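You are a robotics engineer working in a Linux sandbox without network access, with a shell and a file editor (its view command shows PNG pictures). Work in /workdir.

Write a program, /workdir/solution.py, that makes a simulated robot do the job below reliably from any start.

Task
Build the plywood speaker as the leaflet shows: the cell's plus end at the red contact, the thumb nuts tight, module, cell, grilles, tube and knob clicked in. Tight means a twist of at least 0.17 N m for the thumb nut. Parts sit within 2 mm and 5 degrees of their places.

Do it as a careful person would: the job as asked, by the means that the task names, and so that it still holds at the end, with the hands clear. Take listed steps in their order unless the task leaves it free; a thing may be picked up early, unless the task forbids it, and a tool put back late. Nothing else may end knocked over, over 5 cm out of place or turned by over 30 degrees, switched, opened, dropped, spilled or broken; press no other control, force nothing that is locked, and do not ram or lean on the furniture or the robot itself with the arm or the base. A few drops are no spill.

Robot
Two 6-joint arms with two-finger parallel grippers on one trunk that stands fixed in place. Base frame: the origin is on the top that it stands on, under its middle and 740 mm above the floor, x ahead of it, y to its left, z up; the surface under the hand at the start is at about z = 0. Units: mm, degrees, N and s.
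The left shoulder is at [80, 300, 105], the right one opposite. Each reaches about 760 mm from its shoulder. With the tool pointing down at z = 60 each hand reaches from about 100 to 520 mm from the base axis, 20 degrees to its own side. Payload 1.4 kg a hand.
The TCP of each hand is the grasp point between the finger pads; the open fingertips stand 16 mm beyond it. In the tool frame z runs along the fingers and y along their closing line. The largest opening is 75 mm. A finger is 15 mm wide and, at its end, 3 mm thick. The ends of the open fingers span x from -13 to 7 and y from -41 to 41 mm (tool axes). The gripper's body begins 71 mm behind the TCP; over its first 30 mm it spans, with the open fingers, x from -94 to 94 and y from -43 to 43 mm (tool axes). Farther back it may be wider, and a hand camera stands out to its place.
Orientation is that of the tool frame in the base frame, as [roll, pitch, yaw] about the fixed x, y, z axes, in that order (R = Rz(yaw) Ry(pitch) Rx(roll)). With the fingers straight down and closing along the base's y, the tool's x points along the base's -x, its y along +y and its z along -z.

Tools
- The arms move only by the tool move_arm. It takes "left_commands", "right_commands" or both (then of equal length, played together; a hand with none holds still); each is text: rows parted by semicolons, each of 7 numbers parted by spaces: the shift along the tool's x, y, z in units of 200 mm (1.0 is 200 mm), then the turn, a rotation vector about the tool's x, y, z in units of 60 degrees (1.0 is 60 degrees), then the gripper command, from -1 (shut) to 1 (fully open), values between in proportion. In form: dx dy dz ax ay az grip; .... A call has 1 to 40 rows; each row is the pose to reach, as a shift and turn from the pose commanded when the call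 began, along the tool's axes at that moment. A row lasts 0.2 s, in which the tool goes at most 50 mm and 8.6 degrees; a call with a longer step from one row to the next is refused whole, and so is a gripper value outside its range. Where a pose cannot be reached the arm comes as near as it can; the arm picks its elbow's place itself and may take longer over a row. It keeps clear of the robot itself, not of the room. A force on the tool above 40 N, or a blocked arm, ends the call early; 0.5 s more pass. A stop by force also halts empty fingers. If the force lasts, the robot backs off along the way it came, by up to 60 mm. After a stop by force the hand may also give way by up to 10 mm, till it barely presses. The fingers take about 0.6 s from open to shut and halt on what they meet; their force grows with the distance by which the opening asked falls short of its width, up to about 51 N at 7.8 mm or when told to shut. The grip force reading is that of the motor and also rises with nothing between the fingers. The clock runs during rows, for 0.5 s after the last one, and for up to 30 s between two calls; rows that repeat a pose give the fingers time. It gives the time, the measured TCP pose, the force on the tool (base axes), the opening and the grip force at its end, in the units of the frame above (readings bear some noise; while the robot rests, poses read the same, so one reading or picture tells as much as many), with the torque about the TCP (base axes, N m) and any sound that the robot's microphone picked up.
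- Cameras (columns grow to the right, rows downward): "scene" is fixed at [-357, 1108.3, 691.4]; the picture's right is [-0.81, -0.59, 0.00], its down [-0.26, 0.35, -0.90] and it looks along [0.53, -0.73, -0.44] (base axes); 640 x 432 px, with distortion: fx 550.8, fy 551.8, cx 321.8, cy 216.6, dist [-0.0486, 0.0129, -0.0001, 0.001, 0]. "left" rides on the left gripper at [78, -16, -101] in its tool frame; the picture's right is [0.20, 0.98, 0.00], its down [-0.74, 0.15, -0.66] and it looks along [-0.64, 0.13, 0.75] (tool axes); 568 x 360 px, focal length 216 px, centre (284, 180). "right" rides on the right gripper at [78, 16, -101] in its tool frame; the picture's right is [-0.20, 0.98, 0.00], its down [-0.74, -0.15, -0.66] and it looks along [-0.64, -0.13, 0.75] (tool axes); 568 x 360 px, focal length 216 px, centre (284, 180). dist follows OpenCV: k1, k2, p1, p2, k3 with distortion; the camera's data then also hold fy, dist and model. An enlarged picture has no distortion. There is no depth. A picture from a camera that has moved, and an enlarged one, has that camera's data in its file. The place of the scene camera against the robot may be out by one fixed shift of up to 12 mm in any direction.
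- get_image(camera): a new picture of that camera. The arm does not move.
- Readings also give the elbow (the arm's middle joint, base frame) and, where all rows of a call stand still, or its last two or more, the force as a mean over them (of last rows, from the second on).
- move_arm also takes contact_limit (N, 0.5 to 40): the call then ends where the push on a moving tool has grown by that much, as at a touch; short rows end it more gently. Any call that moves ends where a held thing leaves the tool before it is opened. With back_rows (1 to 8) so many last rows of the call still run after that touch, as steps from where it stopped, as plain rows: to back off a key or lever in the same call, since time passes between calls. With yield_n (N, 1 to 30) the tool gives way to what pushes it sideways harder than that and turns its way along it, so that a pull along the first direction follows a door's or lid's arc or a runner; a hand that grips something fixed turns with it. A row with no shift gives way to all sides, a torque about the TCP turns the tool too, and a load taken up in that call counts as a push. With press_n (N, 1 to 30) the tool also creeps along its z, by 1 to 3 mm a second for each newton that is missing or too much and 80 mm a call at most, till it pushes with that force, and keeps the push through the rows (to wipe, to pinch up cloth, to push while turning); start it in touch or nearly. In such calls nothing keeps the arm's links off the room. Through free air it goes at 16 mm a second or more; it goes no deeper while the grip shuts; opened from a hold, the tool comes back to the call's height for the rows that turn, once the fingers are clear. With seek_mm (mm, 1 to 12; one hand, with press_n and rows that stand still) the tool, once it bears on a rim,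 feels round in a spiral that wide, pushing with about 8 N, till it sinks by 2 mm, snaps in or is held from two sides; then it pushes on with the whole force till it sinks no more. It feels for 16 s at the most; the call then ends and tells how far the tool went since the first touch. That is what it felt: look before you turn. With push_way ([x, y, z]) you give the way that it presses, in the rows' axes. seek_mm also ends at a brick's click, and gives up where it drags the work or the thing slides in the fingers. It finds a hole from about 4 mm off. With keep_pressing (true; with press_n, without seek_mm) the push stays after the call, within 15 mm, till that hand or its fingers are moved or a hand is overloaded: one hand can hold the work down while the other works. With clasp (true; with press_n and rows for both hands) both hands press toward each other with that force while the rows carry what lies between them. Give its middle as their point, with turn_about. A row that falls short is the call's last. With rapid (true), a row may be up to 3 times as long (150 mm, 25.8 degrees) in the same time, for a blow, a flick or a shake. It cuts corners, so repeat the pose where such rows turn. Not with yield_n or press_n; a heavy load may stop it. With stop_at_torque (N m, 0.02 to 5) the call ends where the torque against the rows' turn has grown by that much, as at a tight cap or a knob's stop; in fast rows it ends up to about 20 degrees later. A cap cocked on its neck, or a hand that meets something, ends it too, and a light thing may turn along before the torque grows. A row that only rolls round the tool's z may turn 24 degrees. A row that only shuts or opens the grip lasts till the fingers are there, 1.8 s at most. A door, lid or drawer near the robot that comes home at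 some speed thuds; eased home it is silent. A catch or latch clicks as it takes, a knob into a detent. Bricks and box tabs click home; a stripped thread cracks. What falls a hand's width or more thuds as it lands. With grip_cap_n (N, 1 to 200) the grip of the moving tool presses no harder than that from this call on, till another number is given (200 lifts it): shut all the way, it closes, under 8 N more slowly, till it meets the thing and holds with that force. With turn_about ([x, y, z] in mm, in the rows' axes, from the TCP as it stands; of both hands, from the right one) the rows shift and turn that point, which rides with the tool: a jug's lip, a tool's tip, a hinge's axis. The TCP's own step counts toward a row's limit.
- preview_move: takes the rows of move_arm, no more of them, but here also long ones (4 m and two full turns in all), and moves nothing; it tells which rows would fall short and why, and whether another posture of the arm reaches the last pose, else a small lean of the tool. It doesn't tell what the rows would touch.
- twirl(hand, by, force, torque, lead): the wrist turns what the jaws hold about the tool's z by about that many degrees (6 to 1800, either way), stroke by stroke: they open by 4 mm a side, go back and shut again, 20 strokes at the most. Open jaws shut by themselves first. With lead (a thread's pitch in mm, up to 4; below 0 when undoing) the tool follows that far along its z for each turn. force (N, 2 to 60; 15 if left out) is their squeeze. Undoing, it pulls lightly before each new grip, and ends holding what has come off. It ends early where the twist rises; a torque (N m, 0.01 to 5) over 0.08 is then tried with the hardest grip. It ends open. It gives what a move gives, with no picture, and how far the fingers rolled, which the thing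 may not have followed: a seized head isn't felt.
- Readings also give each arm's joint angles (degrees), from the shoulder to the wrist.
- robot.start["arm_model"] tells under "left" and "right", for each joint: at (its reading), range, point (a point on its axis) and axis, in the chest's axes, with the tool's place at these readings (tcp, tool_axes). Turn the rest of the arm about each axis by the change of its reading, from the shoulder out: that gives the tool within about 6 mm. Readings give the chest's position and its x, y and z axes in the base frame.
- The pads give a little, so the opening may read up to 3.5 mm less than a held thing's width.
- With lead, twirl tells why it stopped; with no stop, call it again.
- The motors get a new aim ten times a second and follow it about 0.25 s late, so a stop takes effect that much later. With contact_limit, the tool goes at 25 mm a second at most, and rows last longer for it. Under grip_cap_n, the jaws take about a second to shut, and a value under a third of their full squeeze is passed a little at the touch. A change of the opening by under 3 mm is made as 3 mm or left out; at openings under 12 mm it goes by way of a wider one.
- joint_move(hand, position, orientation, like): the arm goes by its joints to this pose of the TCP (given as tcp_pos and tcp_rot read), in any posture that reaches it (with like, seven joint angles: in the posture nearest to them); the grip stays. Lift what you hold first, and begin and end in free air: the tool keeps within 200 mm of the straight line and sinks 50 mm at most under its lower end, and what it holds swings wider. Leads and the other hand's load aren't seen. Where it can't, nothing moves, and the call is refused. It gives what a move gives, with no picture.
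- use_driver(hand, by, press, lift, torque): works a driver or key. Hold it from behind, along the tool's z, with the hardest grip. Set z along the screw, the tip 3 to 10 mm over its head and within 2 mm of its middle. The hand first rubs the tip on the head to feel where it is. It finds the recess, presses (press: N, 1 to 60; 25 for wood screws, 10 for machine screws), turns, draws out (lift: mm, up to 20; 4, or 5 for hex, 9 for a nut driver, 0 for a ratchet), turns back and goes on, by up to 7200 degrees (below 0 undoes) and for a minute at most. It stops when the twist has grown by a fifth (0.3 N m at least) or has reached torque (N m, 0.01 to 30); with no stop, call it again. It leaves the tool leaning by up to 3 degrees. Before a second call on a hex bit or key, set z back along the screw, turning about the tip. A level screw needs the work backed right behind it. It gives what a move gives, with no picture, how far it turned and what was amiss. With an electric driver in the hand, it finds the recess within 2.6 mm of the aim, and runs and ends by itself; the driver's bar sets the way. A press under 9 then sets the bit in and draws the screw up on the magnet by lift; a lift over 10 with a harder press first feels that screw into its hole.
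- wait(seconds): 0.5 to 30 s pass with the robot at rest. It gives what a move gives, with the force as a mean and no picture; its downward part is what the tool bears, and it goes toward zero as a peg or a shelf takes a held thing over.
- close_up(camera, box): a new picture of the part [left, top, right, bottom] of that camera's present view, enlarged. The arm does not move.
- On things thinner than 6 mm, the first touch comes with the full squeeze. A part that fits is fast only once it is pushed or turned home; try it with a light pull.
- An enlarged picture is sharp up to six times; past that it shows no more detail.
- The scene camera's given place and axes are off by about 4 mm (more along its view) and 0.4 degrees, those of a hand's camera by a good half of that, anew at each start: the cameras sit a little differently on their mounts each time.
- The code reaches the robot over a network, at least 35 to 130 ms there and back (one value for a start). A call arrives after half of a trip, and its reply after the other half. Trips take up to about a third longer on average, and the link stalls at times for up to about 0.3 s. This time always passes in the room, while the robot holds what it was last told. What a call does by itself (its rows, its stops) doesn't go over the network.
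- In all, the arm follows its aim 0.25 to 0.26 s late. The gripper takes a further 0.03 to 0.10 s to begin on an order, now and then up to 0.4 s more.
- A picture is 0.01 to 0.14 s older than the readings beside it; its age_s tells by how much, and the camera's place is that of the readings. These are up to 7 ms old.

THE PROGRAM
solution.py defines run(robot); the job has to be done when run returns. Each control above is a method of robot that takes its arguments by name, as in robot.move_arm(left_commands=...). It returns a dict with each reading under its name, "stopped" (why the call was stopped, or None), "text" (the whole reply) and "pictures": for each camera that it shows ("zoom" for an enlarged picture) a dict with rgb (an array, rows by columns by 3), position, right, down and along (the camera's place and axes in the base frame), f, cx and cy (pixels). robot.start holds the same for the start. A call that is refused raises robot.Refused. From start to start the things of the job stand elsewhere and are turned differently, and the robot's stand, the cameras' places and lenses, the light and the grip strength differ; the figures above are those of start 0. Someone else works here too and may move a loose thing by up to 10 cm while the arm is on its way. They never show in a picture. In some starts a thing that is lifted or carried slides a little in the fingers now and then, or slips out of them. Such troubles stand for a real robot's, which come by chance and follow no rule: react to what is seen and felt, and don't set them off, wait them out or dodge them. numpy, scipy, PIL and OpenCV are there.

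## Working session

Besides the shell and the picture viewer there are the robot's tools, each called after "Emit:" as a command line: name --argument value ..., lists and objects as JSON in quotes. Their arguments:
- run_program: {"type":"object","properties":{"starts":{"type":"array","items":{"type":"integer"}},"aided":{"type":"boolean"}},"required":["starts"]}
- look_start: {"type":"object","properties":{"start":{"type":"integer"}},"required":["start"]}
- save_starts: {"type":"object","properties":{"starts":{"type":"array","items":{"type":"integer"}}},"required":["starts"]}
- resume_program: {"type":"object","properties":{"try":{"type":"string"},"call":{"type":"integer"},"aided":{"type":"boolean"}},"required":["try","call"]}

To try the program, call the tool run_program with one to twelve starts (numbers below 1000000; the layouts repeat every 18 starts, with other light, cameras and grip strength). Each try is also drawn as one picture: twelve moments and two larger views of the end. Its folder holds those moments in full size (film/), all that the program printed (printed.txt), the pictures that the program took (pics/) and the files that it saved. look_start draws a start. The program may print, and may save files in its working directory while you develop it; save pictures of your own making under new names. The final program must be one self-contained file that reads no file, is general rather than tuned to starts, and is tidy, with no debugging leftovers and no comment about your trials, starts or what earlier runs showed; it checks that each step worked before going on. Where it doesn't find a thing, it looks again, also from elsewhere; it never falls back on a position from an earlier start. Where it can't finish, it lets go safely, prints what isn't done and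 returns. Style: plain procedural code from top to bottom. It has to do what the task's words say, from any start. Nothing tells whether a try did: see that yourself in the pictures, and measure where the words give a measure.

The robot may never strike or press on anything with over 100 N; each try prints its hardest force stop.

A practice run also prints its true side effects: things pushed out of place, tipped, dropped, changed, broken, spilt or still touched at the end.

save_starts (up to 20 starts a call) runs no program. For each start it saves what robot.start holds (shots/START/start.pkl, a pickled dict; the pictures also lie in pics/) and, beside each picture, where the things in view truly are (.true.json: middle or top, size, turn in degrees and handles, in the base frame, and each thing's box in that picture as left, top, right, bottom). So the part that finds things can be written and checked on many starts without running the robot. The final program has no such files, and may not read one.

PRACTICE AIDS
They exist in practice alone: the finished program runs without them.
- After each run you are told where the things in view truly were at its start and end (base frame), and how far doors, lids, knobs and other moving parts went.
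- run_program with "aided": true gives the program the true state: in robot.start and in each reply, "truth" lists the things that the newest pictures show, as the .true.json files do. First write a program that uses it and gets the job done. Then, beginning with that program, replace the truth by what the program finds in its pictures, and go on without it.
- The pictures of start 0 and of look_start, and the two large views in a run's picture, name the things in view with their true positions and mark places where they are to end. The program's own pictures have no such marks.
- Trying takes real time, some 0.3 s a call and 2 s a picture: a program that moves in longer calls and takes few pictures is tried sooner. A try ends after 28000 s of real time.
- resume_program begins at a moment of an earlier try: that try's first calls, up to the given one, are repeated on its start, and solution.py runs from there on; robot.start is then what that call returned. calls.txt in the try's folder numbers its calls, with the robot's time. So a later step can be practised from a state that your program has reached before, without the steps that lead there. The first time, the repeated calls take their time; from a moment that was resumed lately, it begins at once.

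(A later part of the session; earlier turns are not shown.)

```bash
cd /workdir && ls -la . src dev && wc -l src/*.py
```

```text
.:
total 48
drwxr-xr-x  9 agent agent 4096 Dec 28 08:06 .
drwxr-xr-x 22 root  root  4096 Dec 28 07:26 ..
drwxr-xr-x  3 agent agent 4096 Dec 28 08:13 dev
drwxr-xr-x  2 agent agent 4096 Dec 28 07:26 pics
drwxr-xr-x 23 agent agent 4096 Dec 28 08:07 runs
drwxr-xr-x 20 agent agent 4096 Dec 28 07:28 shots
-rw-r--r--  1 agent agent 1018 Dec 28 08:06 solution.py
drwxr-xr-x  2 agent agent 4096 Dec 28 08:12 src
drwxr-xr-x  3 agent agent 4096 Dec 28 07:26 start0
drwxr-xr-x  2 agent agent 4096 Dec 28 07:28 v

dev:
total 96
drwxr-xr-x 3 agent agent 4096 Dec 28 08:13 .
drwxr-xr-x 9 agent agent 4096 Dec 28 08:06 ..
drwxr-xr-x 2 agent agent 4096 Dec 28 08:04 __pycache__
-rw-r--r-- 1 agent agent 3728 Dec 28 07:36 ba.py
-rw-r--r-- 1 agent agent 1478 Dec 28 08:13 boardfit.py
-rw-r--r-- 1 agent agent 1402 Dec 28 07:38 cabT.pkl
-rw-r--r-- 1 agent agent 4281 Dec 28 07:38 cabfit.py
-rw-r--r-- 1 agent agent  827 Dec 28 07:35 crop.py
-rw-r--r-- 1 agent agent 1803 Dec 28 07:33 ex.py
-rw-r--r-- 1 agent agent 1680 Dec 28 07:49 fing.py
-rw-r--r-- 1 agent agent  399 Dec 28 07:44 id2.py
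-rw-r--r-- 1 agent agent 1671 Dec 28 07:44 id3.py
-rw-r--r-- 1 agent agent 1130 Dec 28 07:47 id4.py
-rw-r--r-- 1 agent agent  919 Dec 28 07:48 id5.py
-rw-r--r-- 1 agent agent  600 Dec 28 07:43 ident.py
-rw-r--r-- 1 agent agent 1915 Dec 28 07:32 kin.py
-rw-r--r-- 1 agent agent 1209 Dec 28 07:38 lib.py
-rw-r--r-- 1 agent agent  692 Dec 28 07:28 mont.py
-rw-r--r-- 1 agent agent 3918 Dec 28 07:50 parts.py
-rw-r--r-- 1 agent agent 2112 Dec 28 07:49 pfit.py
-rw-r--r-- 1 agent agent 1357 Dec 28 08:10 t_scan.py
-rw-r--r-- 1 agent agent 1609 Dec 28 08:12 t_survey.py
-rw-r--r-- 1 agent agent  989 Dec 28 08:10 truth.py

src:
total 84
drwxr-xr-x 2 agent agent  4096 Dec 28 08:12 .
drwxr-xr-x 9 agent agent  4096 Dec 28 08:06 ..
-rw-r--r-- 1 agent agent   252 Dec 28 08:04 s00_head.py
-rw-r--r-- 1 agent agent  1822 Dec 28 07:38 s10_geom.py
-rw-r--r-- 1 agent agent  5142 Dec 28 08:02 s20_arm.py
-rw-r--r-- 1 agent agent 11647 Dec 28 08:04 s30_fit.py
-rw-r--r-- 1 agent agent  3641 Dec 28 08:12 s35_filter.py
-rw-r--r-- 1 agent agent  6504 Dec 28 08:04 s40_shapes.py
-rw-r--r-- 1 agent agent  6113 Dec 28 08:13 s45_colours.py
-rw-r--r-- 1 agent agent 10550 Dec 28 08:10 s50_move.py
-rw-r--r-- 1 agent agent 10873 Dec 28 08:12 s60_see.py
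-rw-r--r-- 1 agent agent  3428 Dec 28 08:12 s65_survey.py
    9 src/s00_head.py
   70 src/s10_geom.py
  108 src/s20_arm.py
  240 src/s30_fit.py
   81 src/s35_filter.py
  148 src/s40_shapes.py
  119 src/s45_colours.py
  230 src/s50_move.py
  226 src/s60_see.py
   85 src/s65_survey.py
 1316 total
```

```bash
cd /workdir && cat src/s00_head.py src/s10_geom.py src/s20_arm.py src/s30_fit.py
```

```text
"""Builds the plywood speaker, part by part, guided by the hand cameras."""
import itertools
import math
from types import SimpleNamespace

import cv2
import numpy as np
from scipy.spatial import ConvexHull
from scipy.spatial.transform import Rotation
# ---------------------------------------------------------------- geometry

inv = np.linalg.inv
norm = np.linalg.norm
DOWN = np.diag([-1.0, 1.0, -1.0])


def rx(deg):
    c, s = math.cos(math.radians(deg)), math.sin(math.radians(deg))
    return np.array([[1, 0, 0], [0, c, -s], [0, s, c]])


def ry(deg):
    c, s = math.cos(math.radians(deg)), math.sin(math.radians(deg))
    return np.array([[c, 0, s], [0, 1, 0], [-s, 0, c]])


def rz(deg):
    c, s = math.cos(math.radians(deg)), math.sin(math.radians(deg))
    return np.array([[c, -s, 0], [s, c, 0], [0, 0, 1]])


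def pose(R=None, p=(0, 0, 0)):
    T = np.eye(4)
    if R is not None:
        T[:3, :3] = R
    T[:3, 3] = p
    return T


def shift(x=0.0, y=0.0, z=0.0):
    return pose(None, (x, y, z))


def apply(T, points):
    return np.asarray(points, float) @ T[:3, :3].T + T[:3, 3]


def from_vector(v):
    """Pose from a shift (mm) and a rotation vector (degrees)."""
    return pose(cv2.Rodrigues(np.radians(np.asarray(v[3:], float)))[0], v[:3])


def to_vector(T):
    return np.r_[T[:3, 3], Rotation.from_matrix(T[:3, :3]).as_rotvec(degrees=True)]


def wrap(deg, period=360.0):
    return (deg + period / 2) % period - period / 2


def heading(v):
    return math.degrees(math.atan2(v[1], v[0]))


def angle_between(a, b):
    return math.degrees(math.atan2(norm(np.cross(a, b)), np.dot(a, b)))


def turn_onto(a, b):
    """The smallest rotation that takes direction a to direction b."""
    axis = np.cross(a, b)
    if norm(axis) < 1e-9:
        return np.eye(3)
    return from_vector(np.r_[0, 0, 0, axis / norm(axis) * angle_between(a, b)])[:3, :3]


def tool(p, yaw=0.0, tilt=0.0, roll=0.0):
    """Tool pose: fingers down, camera facing along yaw, fingertips swung forward by tilt."""
    return pose(rz(yaw) @ ry(-tilt) @ rx(roll) @ DOWN, p)
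# ---------------------------------------------------------------- the arms as they are read and as they truly stand

SIDE = {"left": 1, "right": -1}
OTHER = {"left": "right", "right": "left"}
LOWEST = np.array([-148, -88, 2, -88, 2, -118])
HIGHEST = np.array([173, 118, 175, 88, 178, 118])
WRIST_TO_TCP = np.array([44.0, 0.0, 166.2])
UPPER_ARM, FOREARM, FOREARM_BEND = 264.0, math.hypot(60, 245), math.atan2(60, 245)
STIFFNESS = np.array([80, 80, 80, 10, 10, 10]) * 1000 * (np.pi / 180) ** 2
BACKLASH = np.array([0.18, 0.1, 0.1, 0.1, 0.1, 0.1])
DRAG = np.array([[0.35, 1.0, 0.6, 0.6, 0.7, 0.75], [0.35, 1.0, 1.1, 0.5, 0.7, 0.7]])

OFFSET, CAMERA, SAG, PLAY = slice(0, 6), slice(6, 12), slice(12, 17), slice(17, 23)
FOOT, GAIN, STRAY = slice(23, 29), slice(29, 35), slice(35, 41)
ERROR_MEAN = np.r_[0, 0.2, 0, 0.3, -1, 0, np.zeros(6), 0.7, 0.6, 0.8, 1.6, -1.4,
                   -0.18, -0.04, -0.02, -0.04, -0.06, -0.03, np.zeros(18)]
ERROR_SIGMA = np.r_[0.8, 0.9, 0.9, 1.2, 1.2, 2.5, 3, 3, 3.5, 0.7, 0.7, 0.7, np.full(5, 0.8),
                    np.full(6, 0.05), 3, 3, 3, 0.7, 0.7, 0.3, np.full(6, 1.0), np.full(3, 0.35), np.full(3, 0.1)]


def shoulder(hand):
    return np.array([60.0, 300.0 * SIDE[hand], 105.0])


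def forward(hand, q):
    """The tool's pose as it is read at joint angles q."""
    side, pitch = SIDE[hand], q[1] + q[2] + q[3] - 180
    swing = rz(-side * q[0])
    wrist = [20, 0, 0] + ry(q[1])[:, 2] * UPPER_ARM + ry(q[1] + q[2]) @ [-60, 0, 245] - ry(pitch)[:, 2] * 74
    R = swing @ ry(pitch) @ rx(side * (q[4] - 90)) @ rz(side * q[5]) @ DOWN
    return pose(R, shoulder(hand) + swing @ wrist + R @ WRIST_TO_TCP)


def inverse(hand, T):
    """Joint angles for one tool pose or a stack of them; a stretched elbow stands for out of reach."""
    side, D = SIDE[hand], T[..., :3, :3] @ DOWN
    x, y, z = np.moveaxis(T[..., :3, 3] - T[..., :3, :3] @ WRIST_TO_TCP - shoulder(hand), -1, 0)
    swing = np.arctan2(y, x)
    c, s = np.cos(swing)[..., None], np.sin(swing)[..., None]
    ahead, across = c * D[..., 0, :] + s * D[..., 1, :], c * D[..., 1, :] - s * D[..., 0, :]
    pitch = np.arctan2(ahead[..., 2], D[..., 2, 2])
    out, up = np.hypot(x, y) - 20 + 74 * np.sin(pitch), z + 74 * np.cos(pitch)
    bend = np.arccos(np.clip((out ** 2 + up ** 2 - UPPER_ARM ** 2 - FOREARM ** 2) / (2 * UPPER_ARM * FOREARM), -1, 1))
    lean = np.arctan2(out, up) - np.arctan2(FOREARM * np.sin(bend), UPPER_ARM + FOREARM * np.cos(bend))
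    elbow = bend + FOREARM_BEND
    return np.degrees(np.stack([-side * swing, lean, elbow, pitch + np.pi - lean - elbow,
                                np.pi / 2 - side * np.arcsin(np.clip(across[..., 2], -1, 1)),
                                side * np.arctan2(across[..., 0], across[..., 1])], axis=-1))


def room(q):
    """Degrees left to the nearest joint limit, or to an elbow that is too straight."""
    return np.minimum(np.minimum(q - LOWEST, HIGHEST - q).min(axis=-1), q[..., 2] - 35)


def jacobian(hand, q):
    """The tool's shift and turn, in base axes, for one degree of each joint."""
    T = forward(hand, q)
    moves = np.array([to_vector(inv(T) @ forward(hand, q + 0.01 * e)) * 100 for e in np.eye(6)]).T
    return np.vstack([T[:3, :3] @ moves[:3], T[:3, :3] @ moves[3:]])


def joint_errors(q, play, errors):
    """How far the links truly stand from the motors' readings."""
    angles = np.stack([q[..., 1], q[..., 1] + q[..., 2] - 13.8, q[..., 1:4].sum(-1), q[..., 4] - 90], axis=-1)
    a, b, c, d, e = errors[SAG]
    levers = np.array([[0, a, 0, 0, 0, 0], [0, b, c, 0, 0, 0], [0, 0, 0, d, 0, 0], [0, 0, 0, 0, e, 0]])
    return (errors[OFFSET] + (np.sin(np.radians(angles)) - [0, 1, 0, 0]) @ levers + errors[PLAY] * play
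            + errors[GAIN] * (q - [55, 10, 90, 75, 90, -30]) / 100)


def foot_error(hand, errors):
    foot = shift(*shoulder(hand)[:2])
    return foot @ from_vector(errors[FOOT]) @ inv(foot)


def true_tool(arm, q=None, errors=None):
    """Where the tool truly is, at the present joint readings or at q."""
    q, errors = arm.q if q is None else q, arm.errors if errors is None else errors
    links = forward(arm.hand, q + joint_errors(q, arm.play, errors))
    return foot_error(arm.hand, errors) @ links @ from_vector(errors[STRAY])


def camera_mount(arm, errors=None):
    return arm.mount @ from_vector((arm.errors if errors is None else errors)[CAMERA])


def true_camera(arm, errors=None):
    return true_tool(arm, None, errors) @ camera_mount(arm, errors)


def joints_for(arm, T):
    """The joint readings at which the tool truly has pose T (or a stack of poses)."""
    links = inverse(arm.hand, inv(foot_error(arm.hand, arm.errors)) @ T @ inv(from_vector(arm.errors[STRAY])))
    q = links
    for _ in range(2):
        q = links - joint_errors(q, arm.play, arm.errors)
    return q


def read_pose(reading, hand):
    R = Rotation.from_euler("xyz", reading[hand + "_tcp_rot"], degrees=True).as_matrix()
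    return pose(R, reading[hand + "_tcp_pos"])


def picture_pose(pic):
    axes = np.array([pic["right"], pic["down"], pic["along"]]).T
    return pose(Rotation.from_matrix(axes).as_matrix(), pic["position"])
# ---------------------------------------------------------------- shapes and their fit to pictures

def new_shape():
    """A shape is a set of edge samples, of round bodies, of convex solids and of coloured patches."""
    return {"points": np.zeros((0, 3)), "tangents": np.zeros((0, 3)), "rounds": [], "solids": [], "corners": [],
            "patches": []}


def add_samples(shape, points, tangents):
    shape["points"] = np.vstack([shape["points"], points])
    shape["tangents"] = np.vstack([shape["tangents"], tangents])


def add_line(shape, a, b, step=3.0):
    a, b = np.array(a, float), np.array(b, float)
    n = max(1, int(norm(b - a) / step))
    add_samples(shape, a + np.outer((np.arange(n) + 0.5) / n, b - a), np.tile((b - a) / norm(b - a), (n, 1)))


def add_rectangle(shape, x0, x1, y0, y1, z, step=3.0):
    corners = [(x0, y0, z), (x1, y0, z), (x1, y1, z), (x0, y1, z)]
    for k in range(4):
        add_line(shape, corners[k - 1], corners[k], step)


def add_circle(shape, x, y, z, radius, step=2.0):
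    a = np.linspace(0, 2 * np.pi, max(8, int(2 * np.pi * radius / step)), endpoint=False)
    add_samples(shape, np.c_[x + radius * np.cos(a), y + radius * np.sin(a), z + 0 * a],
                np.c_[-np.sin(a), np.cos(a), 0 * a])


def add_solid(shape, corners):
    planes = np.unique(np.round(ConvexHull(corners).equations, 5), axis=0)
    shape["solids"].append(planes)
    shape["corners"].append(np.array(corners, float))


def add_box(shape, xs, ys, zs, edges=True, step=3.0):
    add_solid(shape, [(x, y, z) for x in xs for y in ys for z in zs])
    if edges:
        for z in zs:
            add_rectangle(shape, *xs, *ys, z, step)
        for x in xs:
            for y in ys:
                add_line(shape, (x, y, zs[0]), (x, y, zs[1]), step)


def add_round(shape, z0, r0, z1, r1, x=0.0, y=0.0, step=2.0, outline=True):
    """A cylinder or cone about a vertical axis, seen by its outline."""
    a = np.linspace(0, 2 * np.pi, 20, endpoint=False)
    add_solid(shape, np.vstack([np.c_[x + r * np.cos(a), y + r * np.sin(a), z + 0 * a]
                                for z, r in ((z0, r0), (z1, r1))]))
    if outline:
        shape["rounds"].append((x, y, z0, r0, z1, r1, step))


def hidden(solids, eye, points, margin):
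    """Which points lie behind or inside one of the solids, each grown by margin."""
    if not solids:
        return np.zeros(len(points), bool)
    planes = np.vstack(solids)
    starts = np.cumsum([0] + [len(s) for s in solids[:-1]])
    at_eye = planes[:, :3] @ eye + planes[:, 3] - margin
    slope = (points - eye) @ planes[:, :3].T
    slope[np.abs(slope) < 1e-9] = 1e-9
    t = -at_eye / slope
    enter = np.maximum.reduceat(np.where(slope < 0, t, 0), starts, axis=1)
    leave = np.minimum.reduceat(np.where(slope > 0, t, 1), starts, axis=1)
    return (np.maximum(enter, 0) < np.minimum(leave, 1)).any(axis=1)


def project(pic, points):
    """Array coordinates of points given in the camera's frame."""
    depth = np.maximum(points[..., 2:], 1.0)
    return points[..., :2] / depth * pic["f"] + [pic["cx"] - 0.5, pic["cy"] - 0.5]


def visible_edges(pic, shape, T, blockers=(), border=4):
    """Edge samples of the shape at pose T (camera frame) that the picture should show."""
    eye = inv(T)[:3, 3]
    points, tangents = [shape["points"]], [shape["tangents"]]
    for x, y, z0, r0, z1, r1, step in shape["rounds"]:
        reach = (r0 + (r1 - r0) / (z1 - z0) * (eye[2] - z0)) / max(math.hypot(eye[0] - x, eye[1] - y), 1e-6)
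        for side in (-1, 1) if abs(reach) < 1 else ():
            a = math.atan2(eye[1] - y, eye[0] - x) + side * math.acos(reach)
            ends = np.array([[x + r * math.cos(a), y + r * math.sin(a), z] for z, r in ((z0, r0), (z1, r1))])
            n = max(1, int(abs(z1 - z0) / step))
            points.append(ends[0] + np.outer((np.arange(n) + 0.5) / n, ends[1] - ends[0]))
            tangents.append(np.tile((ends[1] - ends[0]) / norm(ends[1] - ends[0]), (n, 1)))
    points, tangents = np.vstack(points), np.vstack(tangents)
    seen = apply(T, points)
    uv = project(pic, seen)
    height, width = pic["rgb"].shape[:2]
    keep = (seen[:, 2] > 20) & (uv > border).all(1) & (uv < [width - 1 - border, height - 1 - border]).all(1)
    keep[keep] = ~hidden(shape["solids"], eye, points[keep], -0.12)
    for other, U, margin in blockers:
        keep[keep] = ~hidden(other["solids"], inv(U)[:3, 3], apply(inv(U), seen[keep]), margin)
    return points[keep], tangents[keep]


def linearise(pic, T, points, tangents):
    """Picture places, picture normals and the places' derivatives by a small motion of the shape."""
    R, seen = T[:3, :3], apply(T, points)
    uv = project(pic, seen)
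    along = project(pic, seen + 0.05 * tangents @ R.T) - uv
    normals = along[:, ::-1] * [-1, 1] / np.maximum(norm(along, axis=1, keepdims=True), 1e-9)
    lens = np.zeros((len(points), 2, 3))
    lens[:, 0, 0] = lens[:, 1, 1] = 1
    lens[:, :, 2] = -seen[:, :2] / seen[:, 2:]
    by_shift = (lens * (pic["f"] / seen[:, 2, None, None])) @ R
    by_turn = np.cross(points[:, None, :], by_shift) * (np.pi / 180)
    return uv, normals, np.concatenate([by_shift, by_turn], axis=2)


def tones(pic):
    """Brightness and two colour channels in which an edge's step hardly depends on the light."""
    if "tones" not in pic:
        rgb = cv2.GaussianBlur(pic["rgb"].astype(np.float32), (0, 0), 0.8)
        mix = np.array([[0.3, 0.5, 0.2], [0.9, -0.9, 0], [0.35, 0.35, -0.7]], np.float32)
        pic["tones"] = (np.sqrt(rgb + 6) / 5) @ mix.T
    return pic["tones"]


def edge_distances(pic):
    """For eight directions, each pixel's distance from the nearest edge that faces that way."""
    if "distances" not in pic:
        smooth = cv2.GaussianBlur(tones(pic), (0, 0), 0.7)
        gx, gy = cv2.Sobel(smooth, cv2.CV_32F, 1, 0) / 8, cv2.Sobel(smooth, cv2.CV_32F, 0, 1) / 8
        xx, yy, xy = (gx * gx).sum(2), (gy * gy).sum(2), (gx * gy).sum(2)
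        angle, size = 0.5 * np.arctan2(2 * xy, xx - yy), np.sqrt(xx + yy)
        level = max(0.016, 3.0 * float(np.median(size))) * 2000
        edges = cv2.Canny((2000 * size * np.cos(angle)).astype(np.int16), (2000 * size * np.sin(angle)).astype(np.int16),
                          level, 1.6 * level, L2gradient=True) > 0
        way = angle[edges] * 8 / np.pi
        maps = []
        for k in range(8):
            free = np.ones(edges.shape, np.uint8)
            free[edges] = np.abs(wrap(way - k, 8)) > 0.95
            maps.append(np.minimum(cv2.distanceTransform(free, cv2.DIST_L2, 3), 99))
        pic["distances"] = np.array(maps)
    return pic["distances"]


def edge_offsets(pic, uv, normals, reach):
    """Along each normal, the offsets and weights of the edges within reach."""
    steps = np.arange(-reach - 2, reach + 3, dtype=np.float32)
    grid = uv[:, None] + steps[None, :, None] * normals[:, None]
    profile = 0
    for side in (-2.4, -1.2, 0, 1.2, 2.4):
        at = (grid + side * (normals[:, ::-1] * [-1, 1])[:, None]).astype(np.float32)
        profile = profile + cv2.remap(tones(pic), at, None, cv2.INTER_LINEAR, borderMode=cv2.BORDER_REPLICATE) / 5
    size = norm(profile[:, 2:] - profile[:, :-2], axis=2) / 2
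    left, mid, right = size[:, :-2], size[:, 1:-1], size[:, 2:]
    peak = (mid > left) & (mid >= right)
    offsets = steps[2:-2] + np.where(peak, 0.5 * (right - left) / np.maximum(2 * mid - left - right, 1e-9), 0)
    return offsets, peak * mid ** 3 / (mid ** 3 + 0.022 ** 3)


def refine(pic, shape, T, guess, weight, blockers, widths=(2.5, 1.5, 1.0, 0.8)):
    """Pull pose T onto the picture's edges, held to the guess by the given information matrix."""
    result = {"T": T, "share": 0.0, "count": 0.0, "info": np.zeros((6, 6))}
    for n, width in enumerate(widths):
        if n % 2 == 0:
            points, tangents = visible_edges(pic, shape, T, blockers)
            if len(points) < 6:
                return result
        uv, normals, motion = linearise(pic, T, points, tangents)
        rows = np.einsum("ni,nij->nj", normals, motion)
        offsets, strength = edge_offsets(pic, uv, normals, int(3 * width + 2))
        off, step = to_vector(inv(guess) @ T), np.zeros(6)
        for _ in range(4):
            match = strength * np.exp(-0.5 * ((offsets - (rows @ step)[:, None]) / width) ** 2)
            match /= match.sum(1, keepdims=True) + 0.15
            info = (rows.T * match.sum(1)) @ rows / width ** 2
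            step = np.linalg.solve(info + weight, rows.T @ (match * offsets).sum(1) / width ** 2 - weight @ off)
        T = T @ from_vector(step)
    found = (strength * np.exp(-0.5 * ((offsets - (rows @ step)[:, None]) / 1.0) ** 2)).max(1)
    return {"T": T, "share": float(found.mean()), "count": float(found.sum()), "info": info}


def search(pic, shape, guess, spread, blockers, keep=4):
    """The most promising poses among random ones around the guess (covariance spread)."""
    points, tangents = visible_edges(pic, shape, guess, blockers)
    if len(points) < 6:
        return []
    random = np.random.default_rng(1)
    chosen = random.permutation(len(points))[:160]
    points, tangents = points[chosen], tangents[chosen]
    uv, normals, motion = linearise(pic, guess, points, tangents)
    maps = edge_distances(pic)
    way = np.round(np.arctan2(normals[:, 1], normals[:, 0]) * 8 / np.pi).astype(int) % 8
    root = np.linalg.cholesky(spread)
    flat = motion.reshape(-1, 6) @ root
    gains, axes = np.linalg.eigh(flat.T @ flat / len(points))
    gains = np.sqrt(np.maximum(gains, 1e-9))
    if gains.max() < 1.5:
        return []

    def scores(trials, width):
        moves = trials @ (root @ axes).T
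        turns = Rotation.from_rotvec(moves[:, 3:], degrees=True).as_matrix()
        turns = (guess[:3, :3] @ turns).transpose(0, 2, 1).astype(np.float32)
        at = project(pic, points.astype(np.float32) @ turns + apply(guess, moves[:, :3])[:, None].astype(np.float32))
        u = np.clip(at[..., 0] + 0.5, 0, maps.shape[2] - 1).astype(int)
        v = np.clip(at[..., 1] + 0.5, 0, maps.shape[1] - 1).astype(int)
        return (1 / (1 + (maps[way, v, u] / width) ** 2)).mean(1) - 0.002 * (trials ** 2).sum(1)

    width = max(gains.max() / 4, 1.5)
    trials = random.normal(size=(3000, 6)) * 1.15
    while True:
        ranked = trials[np.argsort(-scores(trials, width))]
        best = []
        for trial in ranked[:400]:
            if sum(norm((trial - b) * gains) < 2.5 * width for b in best) < 2 and len(best) < 30:
                best.append(trial)
        best = np.array(best)
        if width <= 1.2:
            break
        jitter = random.normal(size=(30, len(best), 6)) * np.minimum(0.5, 0.6 * width / gains)
        trials = np.vstack([best, (best + jitter).reshape(-1, 6)])
        width = max(width * 0.75, 1.2)
    distinct = []
    for trial in best:
        if all(norm((trial - d) * gains) > 3 for d in distinct):
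            distinct.append(trial)
    return [guess @ from_vector(root @ axes @ trial) for trial in distinct[:keep]]


def fit(pic, shape, guess, spread, blockers=()):
    """Find the shape near the guess (camera frame); spread holds sigmas or a covariance in its own frame."""
    spread = np.diag(np.square(spread)).astype(float) if np.ndim(spread) == 1 else spread
    weight = inv(spread)
    results = [refine(pic, shape, T, guess, weight, blockers)
               for T in [guess] + search(pic, shape, guess, spread, blockers)]

    def merit(result):
        off = to_vector(inv(guess) @ result["T"])
        return result["share"] * result["count"] ** 0.3 * (1 - 0.004 * off @ weight @ off)

    return max(results, key=merit)
```

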